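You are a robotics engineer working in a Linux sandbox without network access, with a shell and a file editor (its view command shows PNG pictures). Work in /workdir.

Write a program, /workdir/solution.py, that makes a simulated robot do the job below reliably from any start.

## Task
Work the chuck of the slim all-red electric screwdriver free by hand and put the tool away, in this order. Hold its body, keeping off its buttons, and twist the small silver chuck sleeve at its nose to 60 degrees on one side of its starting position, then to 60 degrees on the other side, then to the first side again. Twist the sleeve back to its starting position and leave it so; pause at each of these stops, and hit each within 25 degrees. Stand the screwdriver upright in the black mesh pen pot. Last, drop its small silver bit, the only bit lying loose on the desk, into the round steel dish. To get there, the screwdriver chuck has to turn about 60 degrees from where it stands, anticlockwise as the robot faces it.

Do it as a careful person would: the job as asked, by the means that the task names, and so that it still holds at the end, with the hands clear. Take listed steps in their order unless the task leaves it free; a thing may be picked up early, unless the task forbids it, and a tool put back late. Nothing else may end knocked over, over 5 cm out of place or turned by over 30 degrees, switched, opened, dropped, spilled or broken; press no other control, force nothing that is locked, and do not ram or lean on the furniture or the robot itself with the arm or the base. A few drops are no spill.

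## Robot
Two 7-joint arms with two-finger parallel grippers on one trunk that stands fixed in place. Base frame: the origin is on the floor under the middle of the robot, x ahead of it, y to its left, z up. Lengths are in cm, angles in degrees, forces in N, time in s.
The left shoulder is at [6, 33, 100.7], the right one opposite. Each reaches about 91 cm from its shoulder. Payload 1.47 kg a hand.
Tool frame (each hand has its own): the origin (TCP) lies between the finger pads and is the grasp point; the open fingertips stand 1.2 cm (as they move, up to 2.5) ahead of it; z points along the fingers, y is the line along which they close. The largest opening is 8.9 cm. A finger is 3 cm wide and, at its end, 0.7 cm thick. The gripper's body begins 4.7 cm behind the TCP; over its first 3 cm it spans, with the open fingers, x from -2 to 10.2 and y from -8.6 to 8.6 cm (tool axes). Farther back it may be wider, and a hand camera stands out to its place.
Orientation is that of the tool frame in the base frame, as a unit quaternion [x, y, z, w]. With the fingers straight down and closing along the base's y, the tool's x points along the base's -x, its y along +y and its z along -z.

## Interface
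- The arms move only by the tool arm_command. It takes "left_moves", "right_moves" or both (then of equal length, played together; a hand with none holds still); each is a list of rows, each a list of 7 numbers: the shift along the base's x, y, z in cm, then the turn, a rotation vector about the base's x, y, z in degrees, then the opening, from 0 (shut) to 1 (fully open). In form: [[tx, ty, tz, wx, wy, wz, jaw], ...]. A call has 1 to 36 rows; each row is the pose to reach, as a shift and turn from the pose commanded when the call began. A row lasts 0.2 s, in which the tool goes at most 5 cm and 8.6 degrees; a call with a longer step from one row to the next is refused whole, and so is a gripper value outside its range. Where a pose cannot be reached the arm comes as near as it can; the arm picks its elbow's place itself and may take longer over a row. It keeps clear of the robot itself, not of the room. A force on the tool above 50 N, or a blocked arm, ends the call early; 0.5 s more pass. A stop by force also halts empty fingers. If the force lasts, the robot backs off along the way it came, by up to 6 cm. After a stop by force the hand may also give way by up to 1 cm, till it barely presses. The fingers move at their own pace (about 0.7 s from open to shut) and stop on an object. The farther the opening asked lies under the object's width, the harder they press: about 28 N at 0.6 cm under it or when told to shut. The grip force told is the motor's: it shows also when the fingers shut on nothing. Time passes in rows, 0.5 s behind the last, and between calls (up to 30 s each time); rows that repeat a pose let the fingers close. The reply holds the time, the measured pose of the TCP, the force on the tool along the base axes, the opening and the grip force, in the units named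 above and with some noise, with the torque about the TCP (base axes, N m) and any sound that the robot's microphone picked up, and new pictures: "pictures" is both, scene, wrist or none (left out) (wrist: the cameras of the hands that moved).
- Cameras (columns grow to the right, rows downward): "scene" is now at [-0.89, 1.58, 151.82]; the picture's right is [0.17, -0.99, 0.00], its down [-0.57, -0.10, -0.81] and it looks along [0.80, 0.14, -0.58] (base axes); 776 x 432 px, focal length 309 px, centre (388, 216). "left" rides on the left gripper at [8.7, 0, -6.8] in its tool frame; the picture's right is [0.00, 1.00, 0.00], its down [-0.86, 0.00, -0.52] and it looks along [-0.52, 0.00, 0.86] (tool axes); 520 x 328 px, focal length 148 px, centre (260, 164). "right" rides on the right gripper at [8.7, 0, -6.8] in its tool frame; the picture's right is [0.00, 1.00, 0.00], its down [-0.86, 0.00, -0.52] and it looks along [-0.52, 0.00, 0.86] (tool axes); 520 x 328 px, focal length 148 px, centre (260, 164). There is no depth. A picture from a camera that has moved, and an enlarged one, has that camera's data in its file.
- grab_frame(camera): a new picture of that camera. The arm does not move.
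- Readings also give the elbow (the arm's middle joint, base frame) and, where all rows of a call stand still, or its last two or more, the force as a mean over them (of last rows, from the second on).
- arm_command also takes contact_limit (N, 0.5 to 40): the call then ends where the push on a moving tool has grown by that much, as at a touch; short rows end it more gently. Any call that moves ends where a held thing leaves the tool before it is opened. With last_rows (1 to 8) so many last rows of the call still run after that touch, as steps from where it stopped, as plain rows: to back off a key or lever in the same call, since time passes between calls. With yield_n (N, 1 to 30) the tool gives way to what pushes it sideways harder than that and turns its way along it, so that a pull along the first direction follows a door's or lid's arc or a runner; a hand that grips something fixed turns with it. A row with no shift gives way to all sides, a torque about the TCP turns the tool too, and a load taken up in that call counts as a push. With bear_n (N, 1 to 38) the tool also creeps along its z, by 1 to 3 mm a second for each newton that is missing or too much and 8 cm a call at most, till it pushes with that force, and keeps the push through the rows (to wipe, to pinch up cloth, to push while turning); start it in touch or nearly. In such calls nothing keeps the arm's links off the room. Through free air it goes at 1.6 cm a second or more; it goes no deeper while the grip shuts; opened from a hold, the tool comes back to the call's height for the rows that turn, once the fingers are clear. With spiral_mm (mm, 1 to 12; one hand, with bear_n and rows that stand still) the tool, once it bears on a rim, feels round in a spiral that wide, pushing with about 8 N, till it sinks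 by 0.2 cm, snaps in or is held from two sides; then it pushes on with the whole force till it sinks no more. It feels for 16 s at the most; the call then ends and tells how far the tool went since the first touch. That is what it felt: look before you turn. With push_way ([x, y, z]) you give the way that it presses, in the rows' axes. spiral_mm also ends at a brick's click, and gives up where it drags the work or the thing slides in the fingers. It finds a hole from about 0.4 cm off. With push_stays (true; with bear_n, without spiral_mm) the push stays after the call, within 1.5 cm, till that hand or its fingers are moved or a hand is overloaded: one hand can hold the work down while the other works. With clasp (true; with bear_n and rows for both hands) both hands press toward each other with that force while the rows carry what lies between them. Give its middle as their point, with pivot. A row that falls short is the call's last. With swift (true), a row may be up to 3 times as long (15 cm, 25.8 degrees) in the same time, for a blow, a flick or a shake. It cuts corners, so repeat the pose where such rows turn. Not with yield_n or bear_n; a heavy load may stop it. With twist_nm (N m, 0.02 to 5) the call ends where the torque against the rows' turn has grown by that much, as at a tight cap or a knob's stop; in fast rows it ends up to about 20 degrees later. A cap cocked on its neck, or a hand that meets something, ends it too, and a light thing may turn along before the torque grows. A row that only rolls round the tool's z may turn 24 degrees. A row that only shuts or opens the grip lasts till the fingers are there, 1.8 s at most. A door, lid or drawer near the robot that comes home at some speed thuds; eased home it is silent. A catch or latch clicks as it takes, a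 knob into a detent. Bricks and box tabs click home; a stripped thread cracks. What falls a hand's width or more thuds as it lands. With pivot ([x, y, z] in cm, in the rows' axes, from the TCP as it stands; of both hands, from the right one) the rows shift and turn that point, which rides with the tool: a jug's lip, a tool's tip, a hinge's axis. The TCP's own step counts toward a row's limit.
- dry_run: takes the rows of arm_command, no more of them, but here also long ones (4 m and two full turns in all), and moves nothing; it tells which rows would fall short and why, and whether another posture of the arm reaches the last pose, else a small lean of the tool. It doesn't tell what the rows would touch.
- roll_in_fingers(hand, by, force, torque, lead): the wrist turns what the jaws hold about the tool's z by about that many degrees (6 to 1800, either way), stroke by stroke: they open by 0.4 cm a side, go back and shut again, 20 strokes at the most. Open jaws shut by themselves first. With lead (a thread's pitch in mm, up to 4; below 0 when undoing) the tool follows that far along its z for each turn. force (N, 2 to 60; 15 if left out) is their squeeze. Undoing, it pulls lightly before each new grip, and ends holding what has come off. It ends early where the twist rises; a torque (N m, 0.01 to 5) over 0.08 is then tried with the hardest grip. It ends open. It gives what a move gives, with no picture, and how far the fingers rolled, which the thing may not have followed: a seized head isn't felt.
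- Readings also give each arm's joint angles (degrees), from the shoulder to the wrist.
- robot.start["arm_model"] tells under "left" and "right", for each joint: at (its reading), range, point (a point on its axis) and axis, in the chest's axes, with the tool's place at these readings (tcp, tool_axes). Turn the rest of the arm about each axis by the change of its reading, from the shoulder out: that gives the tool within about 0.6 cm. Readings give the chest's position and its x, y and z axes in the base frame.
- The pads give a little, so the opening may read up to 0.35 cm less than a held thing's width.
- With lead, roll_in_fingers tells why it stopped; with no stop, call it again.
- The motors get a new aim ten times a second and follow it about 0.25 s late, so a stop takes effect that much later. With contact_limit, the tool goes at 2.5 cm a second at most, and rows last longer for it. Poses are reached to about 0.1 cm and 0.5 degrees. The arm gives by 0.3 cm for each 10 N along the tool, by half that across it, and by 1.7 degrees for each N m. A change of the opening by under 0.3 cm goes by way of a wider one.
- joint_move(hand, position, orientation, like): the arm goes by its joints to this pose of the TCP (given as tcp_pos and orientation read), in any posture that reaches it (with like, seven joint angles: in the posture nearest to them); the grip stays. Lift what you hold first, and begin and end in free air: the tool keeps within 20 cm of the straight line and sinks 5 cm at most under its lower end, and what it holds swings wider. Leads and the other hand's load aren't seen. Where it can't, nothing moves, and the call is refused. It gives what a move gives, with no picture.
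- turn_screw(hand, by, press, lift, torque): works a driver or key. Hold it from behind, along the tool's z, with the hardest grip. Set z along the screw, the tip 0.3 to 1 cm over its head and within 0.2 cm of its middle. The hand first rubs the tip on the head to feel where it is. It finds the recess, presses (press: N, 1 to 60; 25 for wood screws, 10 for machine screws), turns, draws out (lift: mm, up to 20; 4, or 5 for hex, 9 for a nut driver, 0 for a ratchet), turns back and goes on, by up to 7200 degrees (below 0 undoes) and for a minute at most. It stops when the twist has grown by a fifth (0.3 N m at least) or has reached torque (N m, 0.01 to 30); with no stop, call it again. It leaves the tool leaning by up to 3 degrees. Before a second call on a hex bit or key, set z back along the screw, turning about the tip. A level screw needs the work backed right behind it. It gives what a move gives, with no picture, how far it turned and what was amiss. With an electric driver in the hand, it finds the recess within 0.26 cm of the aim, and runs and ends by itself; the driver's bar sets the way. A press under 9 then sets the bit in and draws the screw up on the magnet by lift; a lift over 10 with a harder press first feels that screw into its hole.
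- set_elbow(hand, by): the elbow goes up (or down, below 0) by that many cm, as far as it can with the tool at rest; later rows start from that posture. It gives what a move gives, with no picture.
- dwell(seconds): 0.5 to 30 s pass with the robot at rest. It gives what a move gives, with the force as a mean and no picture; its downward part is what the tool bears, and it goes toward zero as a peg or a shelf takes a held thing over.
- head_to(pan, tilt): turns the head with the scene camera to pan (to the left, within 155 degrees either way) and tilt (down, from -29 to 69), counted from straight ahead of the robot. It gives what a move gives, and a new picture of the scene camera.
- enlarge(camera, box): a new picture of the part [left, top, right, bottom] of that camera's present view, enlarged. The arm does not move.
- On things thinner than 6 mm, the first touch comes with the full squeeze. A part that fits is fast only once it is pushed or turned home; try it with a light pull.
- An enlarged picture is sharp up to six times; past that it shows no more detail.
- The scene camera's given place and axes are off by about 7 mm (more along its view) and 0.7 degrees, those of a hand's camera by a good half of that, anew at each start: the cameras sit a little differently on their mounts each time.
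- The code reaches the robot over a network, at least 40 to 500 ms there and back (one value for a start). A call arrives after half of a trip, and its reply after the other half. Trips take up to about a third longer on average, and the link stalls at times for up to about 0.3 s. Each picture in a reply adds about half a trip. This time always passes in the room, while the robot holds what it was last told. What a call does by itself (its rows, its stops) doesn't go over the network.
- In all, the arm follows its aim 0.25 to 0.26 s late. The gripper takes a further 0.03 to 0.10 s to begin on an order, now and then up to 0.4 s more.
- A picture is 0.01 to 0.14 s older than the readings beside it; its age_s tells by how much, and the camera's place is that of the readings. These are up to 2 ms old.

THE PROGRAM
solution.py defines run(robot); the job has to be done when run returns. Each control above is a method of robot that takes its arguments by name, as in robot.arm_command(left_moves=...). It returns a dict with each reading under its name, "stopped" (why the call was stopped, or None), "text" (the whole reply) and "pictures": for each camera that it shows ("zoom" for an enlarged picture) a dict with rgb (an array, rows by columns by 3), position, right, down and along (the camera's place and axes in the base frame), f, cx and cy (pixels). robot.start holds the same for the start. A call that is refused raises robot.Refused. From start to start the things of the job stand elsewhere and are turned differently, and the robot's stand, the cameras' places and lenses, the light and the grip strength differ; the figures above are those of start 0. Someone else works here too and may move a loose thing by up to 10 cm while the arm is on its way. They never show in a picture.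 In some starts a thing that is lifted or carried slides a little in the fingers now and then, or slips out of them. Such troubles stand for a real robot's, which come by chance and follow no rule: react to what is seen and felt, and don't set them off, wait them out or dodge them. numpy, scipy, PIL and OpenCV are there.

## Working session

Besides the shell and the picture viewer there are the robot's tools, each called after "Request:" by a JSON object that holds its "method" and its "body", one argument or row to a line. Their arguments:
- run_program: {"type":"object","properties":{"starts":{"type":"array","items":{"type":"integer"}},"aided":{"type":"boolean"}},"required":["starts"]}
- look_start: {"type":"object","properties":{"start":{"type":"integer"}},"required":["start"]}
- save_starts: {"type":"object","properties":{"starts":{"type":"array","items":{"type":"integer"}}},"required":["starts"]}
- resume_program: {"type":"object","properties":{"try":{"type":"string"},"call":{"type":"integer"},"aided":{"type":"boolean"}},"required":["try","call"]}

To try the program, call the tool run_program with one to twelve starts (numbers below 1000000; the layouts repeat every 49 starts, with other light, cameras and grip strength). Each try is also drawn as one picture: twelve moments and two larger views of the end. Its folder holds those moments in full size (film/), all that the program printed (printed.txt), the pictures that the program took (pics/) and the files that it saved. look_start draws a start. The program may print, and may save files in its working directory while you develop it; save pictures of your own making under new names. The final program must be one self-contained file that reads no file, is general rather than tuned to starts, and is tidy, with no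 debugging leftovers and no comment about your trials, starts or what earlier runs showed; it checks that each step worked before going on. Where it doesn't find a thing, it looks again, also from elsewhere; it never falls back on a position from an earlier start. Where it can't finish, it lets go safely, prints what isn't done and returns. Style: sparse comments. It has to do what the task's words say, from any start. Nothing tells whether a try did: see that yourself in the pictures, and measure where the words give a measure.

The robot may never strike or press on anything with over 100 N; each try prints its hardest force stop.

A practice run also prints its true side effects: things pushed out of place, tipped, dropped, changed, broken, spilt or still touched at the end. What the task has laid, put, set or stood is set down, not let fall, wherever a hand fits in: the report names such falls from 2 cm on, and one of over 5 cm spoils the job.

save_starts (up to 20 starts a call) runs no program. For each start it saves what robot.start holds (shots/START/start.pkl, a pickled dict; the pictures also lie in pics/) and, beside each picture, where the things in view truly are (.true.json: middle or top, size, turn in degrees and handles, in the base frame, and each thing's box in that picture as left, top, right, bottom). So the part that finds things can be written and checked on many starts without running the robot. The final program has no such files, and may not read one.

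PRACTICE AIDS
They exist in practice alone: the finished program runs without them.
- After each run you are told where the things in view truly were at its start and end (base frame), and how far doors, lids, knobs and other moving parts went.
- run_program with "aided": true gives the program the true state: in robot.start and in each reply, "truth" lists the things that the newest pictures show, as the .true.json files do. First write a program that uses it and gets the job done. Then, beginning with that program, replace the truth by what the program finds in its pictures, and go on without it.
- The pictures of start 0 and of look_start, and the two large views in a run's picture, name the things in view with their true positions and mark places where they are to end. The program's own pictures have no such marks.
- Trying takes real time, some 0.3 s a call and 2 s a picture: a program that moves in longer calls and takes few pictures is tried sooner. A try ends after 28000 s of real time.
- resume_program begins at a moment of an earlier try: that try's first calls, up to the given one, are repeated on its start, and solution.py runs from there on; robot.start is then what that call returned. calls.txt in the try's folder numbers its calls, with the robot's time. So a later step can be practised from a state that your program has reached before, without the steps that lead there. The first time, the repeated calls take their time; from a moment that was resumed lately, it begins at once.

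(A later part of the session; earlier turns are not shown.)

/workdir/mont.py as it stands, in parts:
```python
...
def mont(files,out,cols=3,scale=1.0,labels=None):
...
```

```bash
cd /workdir; sed -n 55,128p runs/036_start130/calls.txt | awk '{printf "%s:%s:%s  ", $1,$2,$4}'; echo; ls runs/036_start130/pics | grep png | tr '\n' ' '; echo; cat mont.py; cat mk.sh; cat src/z_dev* | head -80
```

```text
55:58.4:arm_command  56:58.5:enlarge  57:59.3:arm_command  58:61.6:arm_command  59:62.4:arm_command  60:63.8:arm_command  61:65.3:arm_command  62:66.8:dwell  63:68.0:arm_command  64:70.5:arm_command  65:73.5:joint_move  66:76.5:joint_move  67:77.3:joint_move  68:77.3:grab_frame  69:77.5:enlarge  70:78.7:joint_move  71:81.6:joint_move  72:84.5:joint_move  73:85.9:arm_command  74:86.0:grab_frame  75:86.1:enlarge  76:86.2:enlarge  77:86.4:enlarge  78:86.5:enlarge  79:86.8:enlarge  80:88.2:arm_command  81:89.0:arm_command  82:92.8:arm_command  83:92.8:enlarge  84:94.6:arm_command  85:94.7:enlarge  86:95.5:arm_command  87:97.6:arm_command  88:98.3:arm_command  89:99.5:arm_command  90:101.2:arm_command  91:101.2:enlarge  92:105.2:joint_move  93:107.1:joint_move  94:107.1:enlarge  95:108.5:arm_command  96:110.3:joint_move  97:112.2:joint_move  98:114.0:arm_command  99:114.0:enlarge  100:117.0:arm_command  101:117.1:enlarge  102:117.2:enlarge  103:118.4:arm_command  104:120.2:arm_command  105:121.9:arm_command  106:122.7:arm_command  107:123.4:arm_command  108:124.6:arm_command  109:127.3:arm_command  110:127.4:enlarge  111:130.0:dwell  112:134.7:arm_command  113:134.8:enlarge  114:137.3:dwell  115:142.1:arm_command  116:142.2:enlarge  117:144.7:dwell  118:147.5:arm_command  119:147.5:enlarge  120:150.1:dwell  121:151.3:arm_command  122:152.4:arm_command  123:154.4:joint_move  124:156.8:joint_move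  125:156.8:enlarge  126:156.9:enlarge  127:157.1:enlarge  128:157.2:enlarge  
000_left.png 000_right.png 000_scene.png 001_zoom.png 002_zoom.png 007_scene.png 008_zoom.png 009_scene.png 010_scene.png 011_zoom.png 014_left.png 015_zoom.png 019_scene.png 020_zoom.png 021_scene.png 022_scene.png 023_zoom.png 024_scene.png 025_scene.png 026_scene.png 027_zoom.png 028_scene.png 029_zoom.png 030_scene.png 031_zoom.png 032_zoom.png 033_scene.png 034_scene.png 035_scene.png 039_left.png 040_zoom.png 049_left.png 050_zoom.png 051_zoom.png 052_zoom.png 053_zoom.png 054_zoom.png 060_zoom.png 062_zoom.png 077_scene.png 078_zoom.png 084_left.png 085_zoom.png 086_zoom.png 087_zoom.png 088_zoom.png 089_zoom.png 094_zoom.png 096_zoom.png 103_zoom.png 107_zoom.png 113_zoom.png 115_zoom.png 116_zoom.png 126_zoom.png 130_zoom.png 134_zoom.png 137_zoom.png 144_zoom.png 145_zoom.png 146_zoom.png 147_zoom.png 148_zoom.png 153_zoom.png 154_zoom.png 155_zoom.png 157_zoom.png 158_zoom.png 159_zoom.png 169_zoom.png 170_zoom.png 171_zoom.png 173_zoom.png 174_zoom.png 175_zoom.png 176_zoom.png 177_zoom.png 178_zoom.png 184_zoom.png 185_zoom.png 186_zoom.png 187_zoom.png 188_zoom.png 189_zoom.png 190_zoom.png 191_zoom.png 202_zoom.png 203_zoom.png 209_zoom.png 
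import sys,cv2,numpy as np
def mont(files,out,cols=3,scale=1.0,labels=None):
    ims=[cv2.imread(f) if isinstance(f,str) else f for f in files]
    ims=[cv2.resize(i,None,fx=scale,fy=scale,interpolation=cv2.INTER_AREA if scale<1 else cv2.INTER_CUBIC) for i in ims]
    h=max(i.shape[0] for i in ims); w=max(i.shape[1] for i in ims)
    rows=(len(ims)+cols-1)//cols
    M=np.zeros((rows*h,cols*w,3),np.uint8)
    for k,i in enumerate(ims):
        r,c=divmod(k,cols); M[r*h:r*h+i.shape[0],c*w:c*w+i.shape[1]]=i
        lab=labels[k] if labels else (files[k][-28:] if isinstance(files[k],str) else str(k))
        cv2.putText(M,str(lab),(c*w+3,r*h+14),cv2.FONT_HERSHEY_SIMPLEX,0.45,(0,255,255),1,cv2.LINE_AA)
    cv2.imwrite(out,M)
if __name__=='__main__':
    mont(sys.argv[4:],sys.argv[1],int(sys.argv[2]),float(sys.argv[3]))
#!/bin/bash
cd /workdir
if [ "$1" = final ]; then cat src/a_geo.py src/b_see.py src/c_body.py src/d_job.py | grep -v 'self\.note(' > solution.py
else cat src/a_geo.py src/b_see.py src/c_body.py src/d_job.py src/${1:-z_dev}.py > solution.py; fi
python3 -c "import ast;ast.parse(open('/workdir/solution.py').read())" && wc -l solution.py


import pickle, time, traceback
np.set_printoptions(precision=2, suppress=True, linewidth=200)


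DROP, SEED, UPRIGHT = 0, 1, 0
LOG = open("log.txt", "w", buffering=1)


class Dev(Job):
    def __init__(self, robot):
        self.truth, self.views = {}, []
        super().__init__(robot)
        self.take(robot.start)

    def force(self, hand):
        return np.array(self.state[hand + "_force"])

    def take(self, reply):
        for t in reply.get("truth") or []:
            if "centre" in t: self.truth[t["name"]] = t

    def call(self, name, **a):
        hand = getattr(self, "holder", None) or getattr(self, "bit_hand", None)
        if DROP and hand and self.jaw[hand] < 0.3 and (a.get("hand") == hand or hand + "_moves" in a and np.abs(a[hand + "_moves"][-1][:3]).max() > 2.5):
            self.rng = getattr(self, "rng", None) or np.random.default_rng(int(abs(self.scene.pos[0]) * 1e4) + SEED)
            kind = "driver" if self.holder else "bit"
            self.drops = getattr(self, "drops", {"driver": 0, "bit": 0})
            upright = kind == "driver" and self.carried().nose[2] > 0.9 and self.carried().middle[2] > 85
            if self.drops[kind] < 3 and self.rng.random() < (DROP if not UPRIGHT else UPRIGHT * upright):
                self.drops[kind] += 1
                self.note("DROP", kind, self.pose(hand)[0], [f.name for f in traceback.extract_stack()[-5:-1]])
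                for jaw in (0.45, 0.45, self.jaw[hand]):
                    self.state.update(self.robot.arm_command(**{hand + "_moves": [[0.0] * 6 + [jaw]] * 2}))
                if name == "joint_move": raise Setback("test drop")
        try:
            r = super().call(name, **a)
        except self.robot.Refused as e:
            self.note("REFUSED", name, str(e)[:400], *([self.joints(a["hand"]), np.array(a["like"]), np.array(a["position"])] if name == "joint_move" else []))
            raise
        if name == "joint_move" and not r["stopped"] and np.abs(self.joints(a["hand"]) - a["like"]).max() > 6:
            self.note("POSTURE", self.joints(a["hand"]) - a["like"])
        self.take(r)
        self.count = getattr(self, "count", 0) + 1
        if r.get("stopped") and "contact_limit" not in a:
            self.note("STOPPED", name, r["stopped"])
        return r

    def note(self, *a):
        LOG.write(" ".join(map(str, ["%d t=%.0f" % (getattr(self, "count", 0), self.state["time"]), *[round(float(x), 2) if isinstance(x, (float, np.floating)) else x for x in a]])) + "\n")

    def look(self, name, around=None):
        v = super().look(name, around)
        who = [f.name for f in traceback.extract_stack()[-3:-1]]
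        self.views.append((who, name, v.rgb.astype(np.uint8), v.pos.copy(), v.axes.copy(), v.f, v.centre, dict(self.truth),
                           {h: (*self.pose(h), self.width(h)) for h in HANDS}))
        return v

    def err(self, tag, d):
        t, c = self.truth.get("red electric screwdriver"), self.truth.get("screwdriver chuck")
        if d is None or not t:
            return self.note(tag, None if d is None else (d.middle, d.nose))
        self.note(tag, "mid", d.middle - t["centre"], *(["nose", d.nose - c["axis"], "chuck", d.at(8.7) - c["centre"]] if c and tag == "see_chuck" else []))

    def see_driver(self, camera):
        d = super().see_driver(camera); self.err("see_driver " + camera, d); return d

    def see_ahead(self, *a, **k):
        d = super().see_ahead(*a, **k); self.err("see_tail", d); return d

    def see_chuck(self, *a, **k):
        d = super().see_chuck(*a, **k); self.err("see_chuck", d); return d

    def check_hold(self):
        r = super().check_hold(); self.err("hold w=%.2f" % self.width(self.holder), self.carried()); return r

    def see_vessel(self, name, camera, near, reach, *a):
        p = super().see_vessel(name, camera, near, reach, *a)
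        t = self.truth.get({"pot": "pen pot", "dish": "steel parts dish"}[name])
```

```bash
cd /workdir; sed -n 1,140p solution.py
```

```text
import itertools
from collections import namedtuple

import numpy as np
import cv2
from scipy import ndimage, optimize
from scipy.spatial.transform import Rotation

UP = np.array([0.0, 0.0, 1.0])
HANDS = ("left", "right")
OTHER = {"left": "right", "right": "left"}
FINGER, HELD, HAND, LINK, UPPER = range(5)
FULL_OPENING = 8.9
USUAL_DESK_HEIGHT = 75.0
HEAD_ERROR = 3.5

# Sizes of the things, in cm. Along the screwdriver, 0 is the middle of its red body and + its nose.
BODY_END, BODY_RADIUS, CHUCK_END, CHUCK_WIDTH, BUTTONS_FROM = 8.2, 0.9, 9.2, 0.8, 3.75
BODY_PROFILE = ((-8.3, 0.66), (-8.05, 0.89), (7.8, 0.89), (8.1, 0.75), (8.25, 0.5))
POT_RADIUS, POT_HEIGHT, POT_FLOOR = 4.0, 9.8, 0.4
DISH_RADIUS, DISH_HEIGHT, DISH_FLOOR = 7.4, 4.2, 1.4
BIT_LENGTH, BIT_WIDTH = 2.8, 0.42

# Degrees from the start, anticlockwise when facing the chuck.
STOPS = (60, -60, 60, 0)


def unit(v):
    v = np.asarray(v, float)
    return v / np.linalg.norm(v, axis=-1, keepdims=True)


def flat(v):
    """The level direction of a vector."""
    return unit(v * np.array([1, 1, 0]))


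def lack(value, wanted):
    return np.clip(wanted - value, 0, None)


def excess(value, allowed):
    return np.clip(value - allowed, 0, None)


def cheapest(plans):
    """Plans in the order of their costs, which stand first in each."""
    return sorted(plans, key=lambda plan: plan[0])


def turn(axis, degrees):
    return Rotation.from_rotvec(unit(axis) * np.radians(degrees)).as_matrix()


def turn_between(a, b):
    """Rotation vector, in degrees, that takes orientation a to b."""
    return Rotation.from_matrix(b @ a.T).as_rotvec(degrees=True)


def frame(z, x):
    z = unit(z)
    x = unit(x - (x @ z) * z)
    return np.column_stack([x, np.cross(z, x), z])


def heading(azimuth, elevation=0.0):
    a, e = np.radians([azimuth, elevation])
    return np.array([np.cos(a) * np.cos(e), np.sin(a) * np.cos(e), np.sin(e)])


def azimuth_of(v):
    return np.degrees(np.arctan2(v[1], v[0]))


class Arm:
    """Kinematics of one arm, for batches of postures."""

    def __init__(self, model, chest):
        self.at = np.array(model["at"], float)
        self.low, self.high = np.array(model["range"], float).T
        self.points = np.array(model["point"], float) + chest
        self.axes = unit(model["axis"])
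        self.tcp = np.array(model["tcp"], float) + chest
        self.tool = Rotation.from_matrix(np.array(model["tool_axes"]).T).as_matrix()
        self.shoulder = self.points[0]
        self.stretch = np.linalg.norm(np.diff(self.points[[0, 3, 5]], axis=0), axis=1).sum()
        self.skew = np.array([np.cross(np.eye(3), a) for a in self.axes])

    def forward(self, q):
        angle = np.radians(np.atleast_2d(q) - self.at)
        n = len(angle)
        R, t = np.tile(np.eye(3), (n, 1, 1)), np.zeros((n, 3))
        points, axes = np.empty((n, 7, 3)), np.empty((n, 7, 3))
        for j, K in enumerate(self.skew):
            points[:, j] = R @ self.points[j] + t
            axes[:, j] = R @ self.axes[j]
            a = angle[:, j, None, None]
            R = R @ (np.eye(3) + np.sin(a) * K + (1 - np.cos(a)) * (K @ K))
            t = points[:, j] - R @ self.points[j]
        return R @ self.tcp + t, R @ self.tool, points, axes

    def solve(self, pos, rot, seed, steps=25, settle=False):
        """Postures near seed (settle: with the elbow high), and whether each is a comfortable hit."""
        pos, rot = np.reshape(pos, (-1, 3)), np.reshape(rot, (-1, 3, 3))
        q = np.array(np.broadcast_to(seed, (len(pos), 7)), float)
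        for step in range(steps + 1):
            p, R, points, axes = self.forward(q)
            spin = Rotation.from_matrix(rot @ R.transpose(0, 2, 1)).as_rotvec()
            error = np.hstack([pos - p, 20 * spin])
            if step == steps:
                break
            J = np.concatenate([np.cross(axes, p[:, None] - points), 20 * axes], 2).transpose(0, 2, 1)
            inverse = J.transpose(0, 2, 1) @ np.linalg.inv(J @ J.transpose(0, 2, 1) + 2 * np.eye(6))
            wish = np.zeros_like(q)
            if settle and step < steps - 8:
                wish[:, :3] = 0.015 * np.cross(axes[:, :3], points[:, 3:4] - points[:, :3])[..., 2]
            dq = np.degrees(wish + (inverse @ (error - (J @ wish[..., None])[..., 0])[..., None])[..., 0])
            q += dq * np.minimum(1, 20 / (np.abs(dq).max(1, keepdims=True) + 1e-9))
            q[:, 1::2] = np.clip(q[:, 1::2], self.low[1::2], self.high[1::2])
        if settle:
            q[:, ::2] = (q[:, ::2] + 180) % 360 - 180
        span = np.linalg.norm(points[:, 5] - self.shoulder, axis=1)
        return q, (np.linalg.norm(error, axis=1) < 0.1) & (span < self.stretch - 0.7) & (self.slack(q) > 3)

    def slack(self, q):
        return np.minimum(q - self.low, self.high - q).min(-1)

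    def postures(self, pos, rot):
        """Postures for each pose with several turns of the wrist, as (pose index, posture)."""
        pos, rot = np.reshape(pos, (-1, 3)), np.reshape(rot, (-1, 3, 3))
        wrists = np.array([[0, 70], [0, -30], [90, 40], [-90, 40]])
        index = np.repeat(np.arange(len(pos)), len(wrists))
        seeds = np.tile([0.0, 20, 0, 100, 0, 0, 0], (len(index), 1))
        seeds[:, 4:6] = np.tile(wrists, (len(pos), 1))
        seeds[:, 0] = self.axes[0, 2] * azimuth_of((pos[index] - self.shoulder).T)
        _, R, _, axes = self.forward(seeds)
        spin = Rotation.from_matrix(rot[index] @ R.transpose(0, 2, 1)).as_rotvec(degrees=True)
        seeds[:, 6] = (spin * axes[:, 6]).sum(1)
        q, good = self.solve(pos[index], rot[index], seeds, steps=45, settle=True)
        _, first = np.unique(np.column_stack([index, np.round(q[:, 4:] / 25)])[good], axis=0, return_index=True)
```

```bash
cd /workdir; P=runs/036_start130/pics; python3 - <<'EOF'
import cv2,glob
from mont import mont
P='runs/036_start130/pics/'
ns=['094','096','103','107','113','115','116','126','130','134','137']
ims=[]
for n in ns:
    i=cv2.imread(P+n+'_zoom.png'); print(n,i.shape)
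    s=min(420/i.shape[1],330/i.shape[0]); ims.append(cv2.resize(i,None,fx=s,fy=s,interpolation=cv2.INTER_AREA))
mont(ims,'m.png',4,1.0,ns)
EOF
```

```text
094 (328, 520, 3)
096 (328, 520, 3)
103 (328, 520, 3)
107 (328, 520, 3)
113 (328, 520, 3)
115 (328, 520, 3)
116 (328, 520, 3)
126 (328, 520, 3)
130 (328, 520, 3)
134 (328, 520, 3)
137 (328, 520, 3)
```

View /workdir/m.png

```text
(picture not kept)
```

```bash
cd /workdir; sed -n 1,420p src/d_job.py
```

```text
VESSELS = {"pot": (pot_score, POT_RADIUS, POT_HEIGHT), "dish": (dish_score, DISH_RADIUS, DISH_HEIGHT)}
PAD_CORNERS = np.array([[-1.5, 0, 2.48], [1.5, 0, 2.48]])
GRASP_OPENING, DESK_GAP = 3.4, 0.12
# Grips on the lying body: the end that the wrist tilts to (1: nose), that tilt, and how far that way the pads reach.
Grip = namedtuple("Grip", "end tilt along")
WORKING_GRIPS = [Grip(1, tilt, 1.7) for tilt in (35, 42, 29)]
MOVING_GRIPS = [Grip(end, tilt, along) for end, places in ((1, (1.7, -0.5, -2.5, -4.0)), (-1, (1.7, 4.0, 7.0)))
                for tilt in (0, 18, 35, 52) for along in places]
CHUCK_DEPTH = 0.75
BIT_OPENING, BIT_SQUEEZE = 4.0, 0.55
CLUTTER_HEIGHT = 5.0


def grasp_pose(driver, grip):
    way = grip.end * driver.nose
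    rot = frame(-heading(azimuth_of(way), 90 - grip.tilt), -way)
    corners = PAD_CORNERS @ rot.T
    corner = driver.middle + grip.along * way - (BODY_RADIUS - DESK_GAP) * UP
    return corner - [*corners[0, :2], corners[:, 2].min()], rot


def holding_poses(held, driver, count):
    """Tool poses all round the axis that put the held screwdriver at this pose."""
    base = frame(driver.nose, driver.across()[0]) @ frame(held.nose, held.across()[0]).T
    turns = np.array([turn(driver.nose, a) @ base for a in np.linspace(0, 360, count, endpoint=False)])
    return driver.middle - turns @ held.middle, turns


def chuck_point(driver):
    """Where the TCP stands when the fingertips hold the sleeve."""
    return driver.at(CHUCK_END - CHUCK_DEPTH + tip_length(CHUCK_WIDTH))


class Job(Body):
    def __init__(self, robot):
        super().__init__(robot)
        self.holder = None
        self.last_seen = self.desk * UP + 55 * heading(azimuth_of(self.scene.axes[2]))
        self.grid = Grid((-20, -110), (110, 110), 0.5)
        self.room = None
        self.stops = list(STOPS)
        self.chuck_angle = 0.0
        self.last_nose = np.zeros(3)
        self.touched_level = np.inf
        self.doubts = 0
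        self.was_upright = False
        self.bit_place = None
        self.bit_hand = None
        self.bit_moved = False

    # Finding things

    def search(self, what, find, near):
        """Calls find with a camera at ever more places until it gives something."""
        if not self.scene.sees(near, 60):
            self.face(near)
        spots = [self.desk * UP + 56 * heading(a) for a in range(-90, 91, 30)]
        for name in VESSELS.keys() & self.obstacles.keys():
            spots += [self.obstacles[name][0] + 16 * heading(a) for a in (-90, 0, 90)]
        spots.sort(key=lambda spot: np.linalg.norm(spot - near))
        found = find("scene")
        for spot in [near, *spots]:
            if found is None:
                self.face(spot)
                found = find("scene")
            if found is None:
                hand = self.hover_either(spot, 34, busy=self.holder)
                if hand:
                    found = find(hand)
                    self.park(hand)
        if found is None:
            raise Impasse(f"the {what} was not found")
        return found

    def see_vessel(self, name, camera, near, reach, score=None):
        usual, radius, height = VESSELS[name]
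        place = np.array([*near[:2], self.desk])
        for span, step, enough in ((reach, 0.6, 0.25), (1.8, 0.3, 0.42)):
            outline = np.vstack([place + (radius + span + 2) * circle(12) + z * UP for z in (0, height)])
            places = Grid.around(place, span, step).points(self.desk).reshape(-1, 3)
            place, value = find_round(self.look(camera, outline if span < 20 else None), score or usual, places)
            if value < enough:
                return None
        known = self.obstacles.get(name)
        if known is None or camera != "scene" or np.linalg.norm(place - known[0]) > HEAD_ERROR:
            self.obstacles[name] = (place, radius + 0.3, height)
        return self.obstacles[name][0]

    def find_vessel(self, name):
        near = self.obstacles[name][0] if name in self.obstacles else self.last_seen
        return self.search(name, lambda camera: self.see_vessel(name, camera, near, 60), near)

    def check_vessels(self, hand=None):
        """Notes if the pot or the dish has been moved, as far as the head or that hand can see."""
        for name in VESSELS:
            place = self.obstacles[name][0]
            close = hand and np.linalg.norm((place - self.pose(hand)[0])[:2]) < 30 and self.camera(hand).sees(place, 20)
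            if not close or self.see_vessel(name, hand, place, 13) is None:
                self.see_vessel(name, "scene", place, 13)

    def see_driver(self, camera):
        driver, _ = find_lying_driver(self.look(camera), self.desk)
        if driver is None:
            return None
        driver, plain = find_lying_driver(self.look(camera, driver.box(-9, 9, 4)), self.desk, self.last_nose)
        if plain < 0.2:
            return None
        self.last_seen, self.last_nose = driver.middle - BODY_RADIUS * UP, driver.nose
        return driver

    def find_driver(self):
        return self.search("screwdriver", self.see_driver, self.last_seen)

    def map_desk(self, driver):
        """Notes how much bare desk there is around each point."""
        bare = bare_desk(self.look("scene"), self.grid, self.desk, self.last_seen)
        points = self.grid.points(driver.middle[2])
        along = np.clip((points - driver.middle) @ driver.nose, -BODY_END, CHUCK_END)
        closed = ndimage.binary_closing(bare, np.ones((11, 11), bool))
        bare |= closed & (np.linalg.norm(points - driver.at(along), axis=-1) < 4)
        labels, _ = ndimage.label(~bare)
        bare |= np.bincount(labels.ravel())[labels] * self.grid.step ** 2 < 14
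        self.room = ndimage.distance_transform_edt(bare) * self.grid.step

    def prepare(self):
        for hand in HANDS:
            self.calibrate(hand)

    def calibrate_head(self):
        """Corrects the head camera's axes by where a hand sees the screwdriver, unless that is moved meanwhile."""
        self.face(self.last_seen)
        before = self.see_driver("scene")
        hand = before and self.hover_either(self.last_seen, 28)
        if not hand:
            return
        close = self.see_driver(hand)
        self.park(hand)
        after = self.see_driver("scene")
        if close and after and after.differs(before) < 1 and after.differs(close) < 8:
            places = after.middle, np.append(close.middle[:2], after.middle[2])
            seen, true = (unit(self.scene.axes @ (place - self.scene.pos)) for place in places)
            self.head_turn = Rotation.from_rotvec(np.cross(true, seen)).as_matrix() @ self.head_turn
            self.face(self.last_seen)

    def survey(self):
        for hand in HANDS:
            self.park(hand)
        self.find_driver()
        self.calibrate_head()
        driver = self.find_driver()
        self.face(self.last_seen)
        self.map_desk(driver)
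        for name in VESSELS:
            self.find_vessel(name)
        self.see_bit("scene")

    # Carrying

    def hazard(self, path):
        """The harm to be feared if the screwdriver slips out along a path: it scatters the wider the higher it is."""
        pos, rot = self.arms[self.holder].forward(path)[:2]
        middle = pos + rot @ self.held[self.holder].middle
        height = middle[:, 2] - self.desk
        harm = height + 3 * lack(self.grid.lookup(self.room, middle), 0.75 * height + 3)
        steps = np.linalg.norm(np.diff(middle, axis=0), axis=1) + 0.15 * np.abs(np.diff(path, axis=0)).max(1)
        return steps @ (harm[1:] + harm[:-1]) / 2

    def low_paths(self, goal):
        """Ways to goal that hug the desk: straight or bowed, with the turning done early, late or all along."""
        hand = self.holder
        arm, start = self.arms[hand], self.joints(hand)
        here, there = arm.forward([start, goal])[0] * [1, 1, 0]
        share, levels = np.linspace(0, 1, 19), self.desk + np.arange(5, 40, 1.5)
        for lead, bow in itertools.product((0, 0.45, -0.45), (0, 0.2, -0.2)):
            moved, turned = (np.clip((share - max(k, 0)) / (1 - abs(k)), 0, 1) for k in (-lead, lead))
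            ground = here + np.outer(moved, there - here)
            ground += np.outer(bow * np.sin(np.pi * moved), np.cross(UP, there - here))
            points = (ground[:, None] + np.outer(levels, UP)).reshape(-1, 3)
            q = arm.place(np.repeat(start + np.outer(turned, goal - start), len(levels), 0), points)
            centres, radii, _ = arm.balls(q, self.width(hand), self.held[hand])
            over_clutter = self.grid.lookup(self.room, centres) < 1
            grazing = over_clutter & (centres[..., 2] - radii < self.desk + CLUTTER_HEIGHT)
            clear = ((self.clearance(hand, q) > 3) & ~grazing.any(1)).reshape(len(share), -1)
            if clear.any(1).all():
                lowest = ndimage.grey_dilation(clear.argmax(1), structure=[-6, -4, -2, 0, 0, 0, -2, -4, -6])
                yield np.vstack([start, q[np.arange(len(share)) * len(levels) + lowest], goal])

    def carry(self, goal):
        """Takes the screwdriver along, low over the desk if that can be done."""
        routes = (self.thin_out(self.holder, path) for path in sorted(self.low_paths(goal), key=self.hazard))
        stops = next(filter(None, routes), None)
        self.note("carry", stops and len(stops))
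        return bool(stops) and all(self.swing(self.holder, q) for q in stops) or self.travel(self.holder, goal)

    # Taking the screwdriver up

    def pot_postures(self, hand, held, pot):
        """Postures that stand the held screwdriver in the pot, with their costs."""
        arm = self.arms[hand]
        pos, rot = holding_poses(held, Driver(pot + (POT_FLOOR + BODY_END) * UP, UP), 18)
        index, low = arm.postures(pos, rot)
        if not len(low):
            return low, np.empty(0)
        short = pos[index] + (POT_HEIGHT + 3) * UP - 3.5 * flat(rot[index, :, 2])
        high, good = arm.solve(short, rot[index], low)
        room = self.clearance(hand, low, 2 * BODY_RADIUS, held, skip=("pot",), other=False, low=0.0)
        cost = self.effort(hand, low, low) + self.effort(hand, high, high)
        good &= (room > -1.0) & (np.abs(high - low).max(1) < 50)
        return high[good], cost[good]

    def grasp_plans(self, driver, working):
        """Hands, grips and postures for the lying screwdriver, the best first; working grips also reach the pot."""
        plans = []
        for grip, hand in itertools.product(WORKING_GRIPS if working else MOVING_GRIPS, HANDS):
            pos, rot = grasp_pose(driver, grip)
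            _, q = self.arms[hand].postures(pos, rot)
            if not len(q):
                continue
            room = self.clearance(hand, q, GRASP_OPENING, other=False, low=-1.5)
            cost = self.effort(hand, q) + lack(room, 1.5)
            if not working:
                cost += 3 * lack(room, 2.5) + 0.02 * grip.tilt + 0.3 * abs(grip.along - 1.7) - grip.end
            elif room.max() > 0.2:
                later = self.pot_postures(hand, driver.in_tool(pos, rot), self.obstacles["pot"][0])[1]
                cost += later.min(initial=np.inf) + 0.3 * abs(grip.tilt - WORKING_GRIPS[0].tilt)
            plans += [(c, hand, grip, posture) for c, posture, r in zip(cost, q, room) if r > 0.2 and np.isfinite(c)]
        return cheapest(plans)

    def go_over(self, driver, height):
        """Brings a hand over the screwdriver; the hand and its grip."""
        for working in (True, False):
            for _, hand, grip, q in self.grasp_plans(driver, working)[:6]:
                pos, rot = grasp_pose(driver, grip)
                self.park(OTHER[hand])
                above, good = self.arms[hand].solve(pos + height * UP, rot, q)
                if good[0] and self.travel(hand, above[0]):
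                    return hand, grip
        raise Impasse("the screwdriver is out of reach")

    def see_ahead(self, hand, driver, grip):
        """Measures the lying screwdriver by the part of it that the fingers don't hide."""
        view = self.look(hand, driver.box(-grip.end * BODY_END, grip.end, 2.2))
        return fit_lying(view, sorted((-99 * grip.end, (grip.along - 2.7) * grip.end)), driver)

    def pick_driver(self):
        driver = self.find_driver()
        for height in (12, 12, 15, 10, 13):
            hand, grip = self.go_over(driver, height)
            self.grip(hand, FULL_OPENING)
            seen = self.see_driver(hand)
            if seen is None:
                self.park(hand)
                driver = self.find_driver()
                continue
            shift, driver = seen.differs(driver), seen
            self.check_vessels(hand)
            low, good = self.arms[hand].solve(*grasp_pose(driver, grip), self.joints(hand))
            clear = good[0] and self.clearance(hand, low, GRASP_OPENING, low=-1.5)[0] > 0
            self.note("grip", hand, grip, shift, clear)
            if shift < 5 and clear and self.close_on_driver(hand, driver, grip):
                return
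        raise Setback("the screwdriver could not be taken")

    def close_on_driver(self, hand, driver, grip):
        self.grip(hand, GRASP_OPENING)
        pos, rot = grasp_pose(driver, grip)
        self.line(hand, pos + 11 * UP, rot)
        for height, allowed in ((3.5, 1.5), (1.0, 0.6)):
            pos, rot = grasp_pose(driver, grip)
            stopped = self.settle(hand, pos + height * UP, rot, within=0.15, touch=4, step=0.5)
            seen = None if stopped else self.see_ahead(hand, driver, grip)
            if seen is None or seen.differs(driver) > allowed:
                self.nudge(hand, (12 - height) * UP)
                return False
            driver = seen
        pos, rot = grasp_pose(driver, grip)
        self.line(hand, pos + 0.8 * UP, rot)
        touched = self.line(hand, pos - 1.2 * UP, rot, step=0.15, touch=3)
        here, facing = self.pose(hand)
        level = (here + PAD_CORNERS @ facing.T)[:, 2].min()
        self.note("touch level", level, "seen", driver.middle[2] - BODY_RADIUS)
        self.nudge(hand, DESK_GAP * UP)
        if not touched or not 1.3 < self.grip(hand, 0) < 2.1:
            self.grip(hand, GRASP_OPENING)
            self.nudge(hand, 11 * UP)
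            return False
        self.desk = self.touched_level = min(level, self.touched_level)
        held = Driver([*driver.middle[:2], level + BODY_RADIUS], driver.nose).in_tool(*self.pose(hand))
        self.holder, self.held[hand] = hand, Driver(held.middle * [1, 0, 1], held.nose * [1, 0, 1])
        self.last_nose, self.doubts, self.was_upright = np.zeros(3), 0, False
        self.nudge(hand, 3 * UP, step=0.7)
        if grip in WORKING_GRIPS:
            self.check_hold()
        return True

    def go_beside(self, driver, held):
        """Brings a hand to the side of the standing screwdriver; which one, or None."""
        pos, rot = holding_poses(held, driver, 18)
        plans = []
        for hand, arm in self.arms.items():
            index, q = arm.postures(pos, rot)
            if len(q):
                back, good = arm.solve(pos[index] - 10 * flat(rot[index, :, 2]), rot[index], q)
                room = np.minimum(*(self.clearance(hand, p, GRASP_OPENING, other=False) for p in (q, back)))
                cost = self.effort(hand, q) + self.effort(hand, back, back) + 2 * lack(room, 3)
                plans += [(cost[k], hand, back[k]) for k in np.flatnonzero(good & (room > 0))]
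        self.obstacles["standing"] = (driver.at(-BODY_END), HEAD_ERROR, BODY_END + CHUCK_END)
        try:
            return next((hand for _, hand, q in cheapest(plans)[:6] if self.travel(hand, q)), None)
        finally:
            del self.obstacles["standing"]

    def pick_standing(self):
        """Takes the screwdriver if it has landed on its tail."""
        self.face(self.last_seen)
        self.check_vessels()
        around = np.vstack([self.last_seen + 22 * circle(8) + z * UP for z in (0, 18)])
        driver = find_standing_driver(self.look("scene", around), self.desk)
        if driver is None:
            return
        model = Driver(np.zeros(3), heading(0))
        held = model.in_tool(*grasp_pose(model, WORKING_GRIPS[0]))
        hand = self.go_beside(driver, held)
        self.note("standing", driver.middle, hand)
        if hand is None:
            return
        self.grip(hand, 5.0)
        self.check_vessels(hand)
        rot = self.pose(hand)[1]
        for back in (4, 0):
            driver = fit_standing(self.look(hand, driver.box(-BODY_END, 1, 4)), TAIL_PART, driver)
            self.note("standing", driver and driver.middle)
            if driver is None or pillar_gap(driver.middle, *self.obstacles["pot"]) < 0:
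                self.draw_back(hand)
                return
            pos = driver.middle - rot @ held.middle - back * flat(rot[:, 2])
            if self.settle(hand, pos, rot, step=0.5, touch=3):
                raise Setback("the hand met something beside the screwdriver")
        if not 1.3 < self.grip(hand, 0) < 2.1:
            raise Setback("the fingers missed the screwdriver")
        self.holder, self.held[hand], self.doubts = hand, held, 0
        self.nudge(hand, UP, step=0.5)
        self.check_hold()

    def hold_will_do(self):
        """Whether the pads are clear of the buttons and the pot can be reached with the present hold."""
        held = self.held[self.holder]
        pads_end = (PAD_CORNERS[0, 0] - held.middle[0]) / held.nose[0]
        if self.doubts > 1 or held.nose[0] > 0 or pads_end > (BUTTONS_FROM if self.stops else BODY_END - 2):
            return False
        return len(self.pot_postures(self.holder, held, self.obstacles["pot"][0])[0]) > 0

    def free_spots(self):
        """Points on the desk, 5 cm apart."""
        return self.grid.points(self.desk)[::10, ::10].reshape(-1, 3)

    def room_at(self, points):
        room = self.grid.lookup(self.room, points)
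        for thing in self.obstacles.values():
            room = np.minimum(room, pillar_gap(points, *thing))
        return room

    def lying_places(self):
        """Poses for the held screwdriver on bare desk, nose roughly to the robot, with their costs; the best first."""
        now, pot, spots, places = self.carried(), self.obstacles["pot"][0], self.free_spots(), []
        for spot, angle in itertools.product(spots[self.room_at(spots) > 3], range(-120, 121, 30)):
            driver = Driver(spot + BODY_RADIUS * UP, heading(azimuth_of(-spot) + angle))
            axis = driver.at(np.linspace(-BODY_END, BODY_END, 7))
            room = self.room_at(axis).min()
            if self.bit_place is not None:
                room = min(room, np.linalg.norm(axis - self.bit_place, axis=1).min() - 2)
            if room > 1:
                crowded = lack(room, 6) + lack(np.linalg.norm(axis - pot, axis=1).min(), 20)
                awkward = 0.2 * excess(np.hypot(*spot[:2]), 62) + 0.1 * excess(abs(angle), 60)
                places.append((crowded + awkward + 0.1 * driver.differs(now), driver))
        return cheapest(places)

    def lay_down(self):
        """Lays the screwdriver where it can be taken with a working grip."""
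        hand, held = self.holder, self.held[self.holder]
        arm, in_hand = self.arms[hand], frame(held.nose, [0, -np.sign(held.nose[0]), 0])
        self.check_vessels()
        places = self.lying_places()[:200]
        rot = np.array([frame(driver.nose, np.cross(UP, driver.nose)) @ in_hand.T for _, driver in places])
        pos = [driver.middle for _, driver in places] - rot @ held.middle
        index, q = arm.postures(pos + 3 * UP, rot)
        good = arm.solve(pos[index] - UP, rot[index], q)[1] & (self.clearance(hand, q) > 1)
        plans = []
        for k in np.unique(index[good])[:25]:
            (cost, driver), postures = places[k], q[good & (index == k)]
            again = self.grasp_plans(driver, True)
            cost = cost + self.effort(hand, postures) + (again[0][0] if again else 50)
            plans += zip(cost, postures, itertools.repeat(k))
            if again and len(plans) > 8:
                break
        for _, posture, k in cheapest(plans):
            if self.carry(posture):
                self.note("lay", places[k][1].__dict__)
                self.line(hand, pos[k] - 1.5 * UP, rot[k], step=0.25, touch=3)
                self.grip(hand, GRASP_OPENING)
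                self.holder, self.held[hand] = None, None
                self.last_seen = places[k][1].middle - BODY_RADIUS * UP
                self.nudge(hand, 10 * UP, step=1.5)
                self.park(hand)
                return
        raise Setback("there is no place to lay the screwdriver down")

    def carried(self):
        return self.held[self.holder].in_room(*self.pose(self.holder))

    def check_hold(self):
        """Makes sure that the screwdriver is still in the fingers and notes how it sits there; how far it has slid."""
        hand, guess = self.holder, self.carried()
        if self.width(hand) < 1.2:
            raise Setback("the screwdriver slipped out")
        side = self.pose(hand)[1][:, 1]
        sights = [(self.look(hand, guess.box(-BODY_END, 1, 3)), TAIL_PART)]
        # One picture tells little about a swing in depth, so that is allowed only if nothing else fits.
```

```bash
cd /workdir; cat > solution.py <<'EOF'
import numpy as np
def run(robot):
    for k in range(3):
        seen = {}
        for cam in ("left", "right", "scene"):
            r = robot.grab_frame(camera=cam)
            for thing in r.get("truth", []):
                if "screwdriver" in thing["name"] and "now" in thing:
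                    a = thing["axis"]
                    seen[thing["name"][12:]] = (thing["now"], round(float(np.degrees(np.arctan2(a[1], a[0]))), 1) if "button" in thing["name"] else a)
        print(r["time"], seen, r["left_width"], r["right_width"], r["left_gripper_force"], r["right_gripper_force"], r["left_force"], r["right_force"], r["left_moment"], r["right_moment"])
        robot.dwell(seconds=3)
EOF
```

```text
(no output)
```

Request:
{"method": "resume_program", "body": {
  "try": "036_start130",
  "call": 99,
  "aided": true
}}

```text
start 130: the program crashed; ended at 114 s after 3 calls; force stops 0; side effects: screwdriver is still touched; picture: runs/053_start130/film.png
truly, at the start (base frame, cm): red electric screwdriver middle [60.1, 11.5, 75.9], turned -169.0 degrees; pen pot top [60.7, -18.2, 75.4], turned -56.0 degrees; dish top [49.4, 44.8, 76.4], turned 33.0 degrees; steel parts dish middle [49.4, 44.8, 77.1], turned 33.0 degrees; pen pot middle [60.7, -18.2, 79.9], turned -56.0 degrees; drive adapter cable middle [70.7, 38.3, 75.5]; keyboard alt key middle [76.6, 41.4, 77.1], slid to -0.0 (shut 0.0, open 0.3); keyboard space key middle [76.5, 34.3, 77.1], slid to -0.0 (shut 0.0, open 0.3); keyboard shift key middle [78.5, 45.2, 77.2], slid to -0.0 (shut 0.0, open 0.3)
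truly, at the end (base frame, cm): red electric screwdriver middle [55.0, 5.1, 84.3], turned 89.0 degrees; screwdriver chuck middle [55.0, 5.1, 93.0], turned to 0.0 degrees (shut 0.0, open 360.0); pen pot top [60.7, -18.2, 75.4], turned -56.0 degrees; fitted cross bit middle [51.6, 15.0, 75.2], turned -90.0 degrees; dish top [49.4, 44.8, 76.4], turned 33.0 degrees; screwdriver loosen button middle [55.9, 4.9, 88.7], slid to -0.0 (shut 0.0, open 0.1); screwdriver tighten button middle [55.9, 4.9, 90.3], slid to -0.0 (shut 0.0, open 0.1); pen pot middle [60.7, -18.2, 79.9], turned -56.0 degrees; black adapter plug middle [74.5, -10.6, 75.4], turned -160.0 degrees; black wireless mouse middle [79.9, 8.2, 77.2], turned -86.0 degrees; small pocket drive middle [79.3, 14.3, 76.0], turned -77.0 degrees; keyboard backspace key middle [84.0, 20.6, 77.7], slid to -0.0 (shut 0.0, open 0.3); black rubber bumper middle [82.0, -17.0, 75.3], turned -60.0 degrees; marker pen middle [72.5, -26.0, 75.9], turned -84.0 degrees; free grey cable end middle [87.7, -10.5, 75.3], turned 172.0 degrees; inner grey cable middle [90.4, 10.5, 75.8]
truly, parts that move: keyboard alt key slides from 0 (shut) to 3 (open) mm: -0 at the start, -0 to -0 on the way, -0 at the end; keyboard space key slides from 0 (shut) to 3 (open) mm: -0 at the start, -0 to -0 on the way, -0 at the end; keyboard shift key slides from 0 (shut) to 3 (open) mm: -0 at the start, -0 to -0 on the way, -0 at the end; keyboard second shift key slides from 0 (shut) to 3 (open) mm: -0 at the start, -0 to -0 on the way, -0 at the end; keyboard caps key slides from 0 (shut) to 3 (open) mm: -0 at the start, -0 to -0 on the way, -0 at the end; keyboard enter key slides from 0 (shut) to 3 (open) mm: -0 at the start, -0 to -0 on the way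, -0 at the end; mouse main button slides from 0 (shut) to 1 (open) mm: -0 at the start, -0 to -0 on the way, -0 at the end; keyboard backspace key slides from 0 (shut) to 3 (open) mm: -0 at the start, -0 to -0 on the way, -0 at the end
Traceback (most recent call last):
  File "solution.py", line 11, in run
    print(r["time"], seen, r["left_width"], r["right_width"], r["left_gripper_force"], r["right_gripper_force"], r["left_force"], r["right_force"], r["left_moment"], r["right_moment"])
          ~^^^^^^^^
KeyError: 'time'
```

Request:
{"method": "resume_program", "body": {
  "try": "036_start130",
  "call": 108,
  "aided": true
}}

```text
start 130: the program crashed; ended at 125 s after 3 calls; force stops 0; side effects: screwdriver is still touched; chuck is still touched; picture: runs/054_start130/film.png
truly, at the start (base frame, cm): red electric screwdriver middle [60.1, 11.5, 75.9], turned -169.0 degrees; pen pot top [60.7, -18.2, 75.4], turned -56.0 degrees; dish top [49.4, 44.8, 76.4], turned 33.0 degrees; steel parts dish middle [49.4, 44.8, 77.1], turned 33.0 degrees; pen pot middle [60.7, -18.2, 79.9], turned -56.0 degrees; drive adapter cable middle [70.7, 38.3, 75.5]; keyboard alt key middle [76.6, 41.4, 77.1], slid to -0.0 (shut 0.0, open 0.3); keyboard space key middle [76.5, 34.3, 77.1], slid to -0.0 (shut 0.0, open 0.3); keyboard shift key middle [78.5, 45.2, 77.2], slid to -0.0 (shut 0.0, open 0.3)
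truly, at the end (base frame, cm): red electric screwdriver middle [55.0, 5.1, 84.2], turned 170.0 degrees; screwdriver chuck middle [54.9, 5.1, 93.0], turned to -0.0 degrees (shut 0.0, open 360.0); fitted cross bit middle [51.6, 15.0, 75.2], turned -90.0 degrees; dish top [49.4, 44.8, 76.4], turned 33.0 degrees; pen pot middle [60.7, -18.2, 79.9], turned -56.0 degrees; black adapter plug middle [74.5, -10.6, 75.4], turned -160.0 degrees; keyboard right arrow key middle [76.4, 17.8, 77.1], slid to -0.0 (shut 0.0, open 0.3); black wireless mouse middle [79.9, 8.2, 77.2], turned -86.0 degrees; keyboard down arrow key middle [76.4, 19.7, 77.1], slid to -0.0 (shut 0.0, open 0.3); small pocket drive middle [79.3, 14.3, 76.0], turned -77.0 degrees; keyboard page down key middle [78.3, 17.8, 77.2], slid to -0.0 (shut 0.0, open 0.3); mouse menu button middle [82.5, 7.2, 78.7], slid to -0.0 (shut 0.0, open 0.1); keyboard left arrow key middle [76.4, 21.6, 77.1], slid to -0.0 (shut 0.0, open 0.3); mouse main button middle [82.4, 9.6, 78.7], slid to -0.0 (shut 0.0, open 0.1); mouse wheel middle [82.7, 8.4, 78.3], turned to 0.0 degrees (shut 0.0, open 360.0); keyboard up arrow key middle [78.3, 19.7, 77.2], slid to -0.0 (shut 0.0, open 0.3)
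truly, parts that move: keyboard alt key slides from 0 (shut) to 3 (open) mm: -0 at the start, -0 to -0 on the way, -0 at the end; keyboard space key slides from 0 (shut) to 3 (open) mm: -0 at the start, -0 to -0 on the way, -0 at the end; keyboard shift key slides from 0 (shut) to 3 (open) mm: -0 at the start, -0 to -0 on the way, -0 at the end; screwdriver chuck turns from 0 (shut) to 360 (open) degrees: 0 at the start, 0 to 0 on the way, -0 at the end; keyboard backspace key slides from 0 (shut) to 3 (open) mm: -0 at the start, -0 to -0 on the way, -0 at the end; keyboard right arrow key slides from 0 (shut) to 3 (open) mm: -0 at the start, -0 to -0 on the way, -0 at the end; keyboard down arrow key slides from 0 (shut) to 3 (open) mm: -0 at the start, -0 to -0 on the way, -0 at the end; keyboard page down key slides from 0 (shut) to 3 (open) mm: -0 at the start, -0 to -0 on the way, -0 at the end
Traceback (most recent call last):
  File "solution.py", line 11, in run
    print(r["time"], seen, r["left_width"], r["right_width"], r["left_gripper_force"], r["right_gripper_force"], r["left_force"], r["right_force"], r["left_moment"], r["right_moment"])
          ~^^^^^^^^
KeyError: 'time'
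```

Request:
{"method": "resume_program", "body": {
  "try": "036_start130",
  "call": 112,
  "aided": true
}}

```text
start 130: the program crashed; ended at 135 s after 3 calls; force stops 0; side effects: screwdriver is still touched; chuck is still touched; chuck does not stay where it was left; picture: runs/055_start130/film.png
truly, at the start (base frame, cm): red electric screwdriver middle [60.1, 11.5, 75.9], turned -169.0 degrees; pen pot top [60.7, -18.2, 75.4], turned -56.0 degrees; dish top [49.4, 44.8, 76.4], turned 33.0 degrees; steel parts dish middle [49.4, 44.8, 77.1], turned 33.0 degrees; pen pot middle [60.7, -18.2, 79.9], turned -56.0 degrees; drive adapter cable middle [70.7, 38.3, 75.5]; keyboard alt key middle [76.6, 41.4, 77.1], slid to -0.0 (shut 0.0, open 0.3); keyboard space key middle [76.5, 34.3, 77.1], slid to -0.0 (shut 0.0, open 0.3); keyboard shift key middle [78.5, 45.2, 77.2], slid to -0.0 (shut 0.0, open 0.3)
truly, at the end (base frame, cm): red electric screwdriver middle [55.0, 5.1, 84.3], turned 169.0 degrees; screwdriver chuck middle [54.9, 5.1, 93.0], turned to -72.3 degrees (shut 0.0, open 360.0); pen pot top [60.7, -18.2, 75.4], turned -56.0 degrees; fitted cross bit middle [51.6, 15.0, 75.2], turned -90.0 degrees; dish top [49.4, 44.8, 76.4], turned 33.0 degrees; screwdriver tighten button middle [55.8, 4.9, 90.3], slid to -0.0 (shut 0.0, open 0.1); pen pot middle [60.7, -18.2, 79.9], turned -56.0 degrees; black adapter plug middle [74.5, -10.6, 75.4], turned -160.0 degrees; black wireless mouse middle [79.9, 8.2, 77.2], turned -86.0 degrees; small pocket drive middle [79.3, 14.3, 76.0], turned -77.0 degrees; keyboard backspace key middle [84.0, 20.6, 77.7], slid to -0.0 (shut 0.0, open 0.3); black rubber bumper middle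 [82.0, -17.0, 75.3], turned -60.0 degrees; marker pen middle [72.5, -26.0, 75.9], turned -84.0 degrees; free grey cable end middle [87.7, -10.5, 75.3], turned 172.0 degrees; inner grey cable middle [90.4, 10.5, 75.8]; keyboard space key middle [76.5, 34.3, 77.1], slid to -0.0 (shut 0.0, open 0.3)
truly, parts that move: keyboard alt key slides from 0 (shut) to 3 (open) mm: -0 at the start, -0 to -0 on the way, -0 at the end; keyboard space key slides from 0 (shut) to 3 (open) mm: -0 at the start, -0 to -0 on the way, -0 at the end; keyboard shift key slides from 0 (shut) to 3 (open) mm: -0 at the start, -0 to -0 on the way, -0 at the end; keyboard second shift key slides from 0 (shut) to 3 (open) mm: -0 at the start, -0 to -0 on the way, -0 at the end; keyboard caps key slides from 0 (shut) to 3 (open) mm: -0 at the start, -0 to -0 on the way, -0 at the end; keyboard enter key slides from 0 (shut) to 3 (open) mm: -0 at the start, -0 to -0 on the way, -0 at the end; mouse main button slides from 0 (shut) to 1 (open) mm: -0 at the start, -0 to -0 on the way, -0 at the end; keyboard backspace key slides from 0 (shut) to 3 (open) mm: -0 at the start, -0 to -0 on the way, -0 at the end
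Traceback (most recent call last):
  File "solution.py", line 11, in run
    print(r["time"], seen, r["left_width"], r["right_width"], r["left_gripper_force"], r["right_gripper_force"], r["left_force"], r["right_force"], r["left_moment"], r["right_moment"])
          ~^^^^^^^^
KeyError: 'time'
```

```bash
cd /workdir; cp final_v1.py solution.py; sed -n 420,560p src/d_job.py
```

```text
        # One picture tells little about a swing in depth, so that is allowed only if nothing else fits.
        for swings in ([0.2 * side], [0.2 * side, np.cross(side, guess.nose)]):
            seen = fit_driver(sights, guess, np.array([guess.nose, 0.2 * side]), np.array(swings), reach=3)
            if seen is not None:
                break
        else:
            raise Setback("the screwdriver doesn't show in the fingers")
        if seen.differs(guess) > 0.5:
            self.note("HOLD MOVED", seen.differs(guess), seen.in_tool(*self.pose(hand)).__dict__)
            self.held[hand] = seen.in_tool(*self.pose(hand))
        return seen.differs(guess)

    # Twisting the chuck

    def station_plans(self, driver):
        """Pairs of postures in which one hand holds the screwdriver so and the other can twist it."""
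        holder, twister = self.holder, OTHER[self.holder]
        _, q = self.arms[holder].postures(*holding_poses(self.held[holder], driver, 12))
        turns = np.array([turn(driver.nose, a) @ frame(-driver.nose, driver.across()[0]) for a in range(0, 360, 30)])
        index, p = self.arms[twister].postures(np.tile(chuck_point(driver), (12, 1)), turns)
        if not len(q) or not len(p):
            return []
        short = np.tile(chuck_point(driver) + 6 * driver.nose, (len(p), 1))
        back, good = self.arms[twister].solve(short, turns[index], p)
        rolled = p[:, None] + np.outer([-65, -30, 0, 30, 65], np.eye(7)[6])
        good &= self.arms[twister].slack(rolled).min(1) > 8
        room_q = self.clearance(holder, q, other=False, low=-1.0)
        room_p = self.clearance(twister, rolled.reshape(-1, 7), 3.0, other=False).reshape(len(p), -1).min(1)
        mine, radii, _ = self.arms[holder].balls(q, self.width(holder))
        theirs, sizes, _ = self.arms[twister].balls(rolled.reshape(-1, 7), 3.0)
        plans = []
        for i in np.flatnonzero(room_q > 2):
            room = np.minimum(ball_gap(theirs, sizes, mine[i][None], radii).reshape(len(p), -1).min(1), room_p)
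            cost = self.effort(twister, p) + self.effort(holder, q[i:i + 1]) + 0.6 * lack(room, 4)
            plans += [(cost[k], q[i], back[k]) for k in np.argsort(cost) if good[k] and room[k] > 1.5][:1]
        return plans

    def go_to_station(self):
        """Holds the screwdriver nose up, low over bare desk, and brings the other hand over it."""
        twister = OTHER[self.holder]
        spots = self.free_spots()
        room = self.grid.lookup(self.room, spots)
        pot, shoulder = self.obstacles["pot"][0], self.arms[twister].shoulder
        far = np.max([np.linalg.norm((spots - arm.shoulder)[:, :2], axis=1) for arm in self.arms.values()], 0)
        gap = np.min([pillar_gap(spots, *thing) for thing in self.obstacles.values()], 0)
        costs = (0.03 * np.linalg.norm(spots - pot, axis=1) + 0.03 * np.linalg.norm(spots - self.last_seen, axis=1)
                 + 0.3 * lack(room, 12) + 0.2 * lack(gap, 12) + 0.15 * excess(far, 64))
        order = [k for k in np.argsort(costs) if room[k] > 2.5 and gap[k] > 4][:10]
        for lean in (0, 25, 45, 60):
            plans = []
            for k in order:
                nose = heading(azimuth_of(shoulder - spots[k]), 90 - lean)
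                driver = Driver(spots[k] + (1 + BODY_RADIUS * np.sin(np.radians(lean))) * UP + BODY_END * nose, nose)
                plans += [(cost + costs[k], *postures) for cost, *postures in self.station_plans(driver)]
            for cost, q, back in cheapest(plans)[:4]:
                if self.carry(q):
                    self.note("station", lean, cost, q, back)
                    if self.check_hold() > 1.0:
                        raise Setback("the screwdriver slid in the fingers")
                    self.grip(twister, 4.0)
                    if self.travel(twister, back):
                        return
        raise Setback("there is no place where both hands reach the screwdriver")

    def see_chuck(self, middle):
        """Measures the held screwdriver with both hands' cameras."""
        holder, twister, guess = self.holder, OTHER[self.holder], self.carried()
        sights = []
        for roll in (-45, 45):
            rot = frame(-guess.nose, turn(guess.nose, roll) @ middle)
            self.line(twister, chuck_point(guess) + 3.5 * guess.nose, rot, swing=8)
            sights.append((self.look(twister, guess.box(-3, CHUCK_END, 2.5)), WHOLE))
        sights.append((self.look(holder, guess.box(-BODY_END, 1, 2.5)), TAIL_PART))
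        driver = fit_driver(sights, guess, np.eye(3), guess.across())
        if driver is None:
            raise Setback("the chuck doesn't show")
        self.held[holder] = driver.in_tool(*self.pose(holder))
        if driver.differs(guess) > 1.5:
            raise Setback("the screwdriver slid in the fingers")
        return driver

    def twist_chuck(self):
        self.go_to_station()
        twister = OTHER[self.holder]
        middle = self.pose(twister)[1][:, 0]
        driver = self.see_chuck(middle)
        rot = frame(-driver.nose, turn(driver.nose, self.chuck_angle) @ middle)
        self.grip(twister, 2.2)
        self.settle(twister, chuck_point(driver) + 1.5 * driver.nose, rot, swing=8)
        if self.settle(twister, chuck_point(driver), rot, within=0.06, step=0.3, touch=3):
            raise Setback("the fingers met something beside the chuck")
        if not CHUCK_WIDTH - 0.45 < self.grip(twister, 0) < CHUCK_WIDTH + 0.2:
            raise Setback("the fingers missed the chuck")
        while self.stops:
            self.roll_to(self.stops[0])
            self.wait(2.0)
            self.stops.pop(0)
        self.grip(twister, 3.0)
        self.nudge(twister, 6 * driver.nose)
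        self.park(twister)

    def roll_to(self, angle):
        twister = OTHER[self.holder]
        before = self.pose(twister)[1]
        axis, by = -before[:, 2], angle - self.chuck_angle
        count = int(abs(by) / 6) + 1
        rows = [[0.0] * 3 + (axis * by * (i + 1) / count).tolist() + [0.0] for i in range(count)]
        reply = self.call("arm_command", **{twister + "_moves": rows})
        self.chuck_angle += turn_between(before, self.pose(twister)[1]) @ axis
        if reply["stopped"] or self.width(twister) < CHUCK_WIDTH - 0.45 or self.width(self.holder) < 1.2:
            raise Setback("the hold was lost while twisting")
        view = self.look(twister, self.carried().box(2, CHUCK_END, 2.5))
        if view.sample(red_mask(view), self.carried().at(np.linspace(2, BODY_END, 20))).sum() < 3:
            raise Setback("the screwdriver doesn't show at the twisting fingers")

    # Putting the screwdriver away

    def go_over_pot(self):
        """Carries the screwdriver to just short of the pot and finds its rim; where the pot stands."""
        hand = self.holder
        self.check_hold()
        self.check_vessels()
        pot = self.obstacles["pot"][0]
        for _ in range(4):
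            q, cost = self.pot_postures(hand, self.held[hand], pot)
            if not len(q) or not any(self.carry(q[k]) for k in np.argsort(cost + self.effort(hand, q))[:4]):
                raise Setback("the pot is out of reach")
            self.check_hold()
            seen = self.see_vessel("pot", hand, pot, 13)
            if seen is not None and np.linalg.norm(seen - pot) < 4:
                return seen
            pot = self.find_vessel("pot") if seen is None else seen
        raise Setback("the pot doesn't show under the hand")

    def stand_in_pot(self):
        hand = self.holder
        pot = self.go_over_pot()
        for _ in range(3):
            held = self.held[hand]
            rot = frame(UP, self.pose(hand)[1][:, 1]) @ frame(held.nose, np.eye(3)[1]).T
            pos = pot + (POT_FLOOR + BODY_END) * UP + 1.2 * flat(rot[:, 2]) - rot @ held.middle
```

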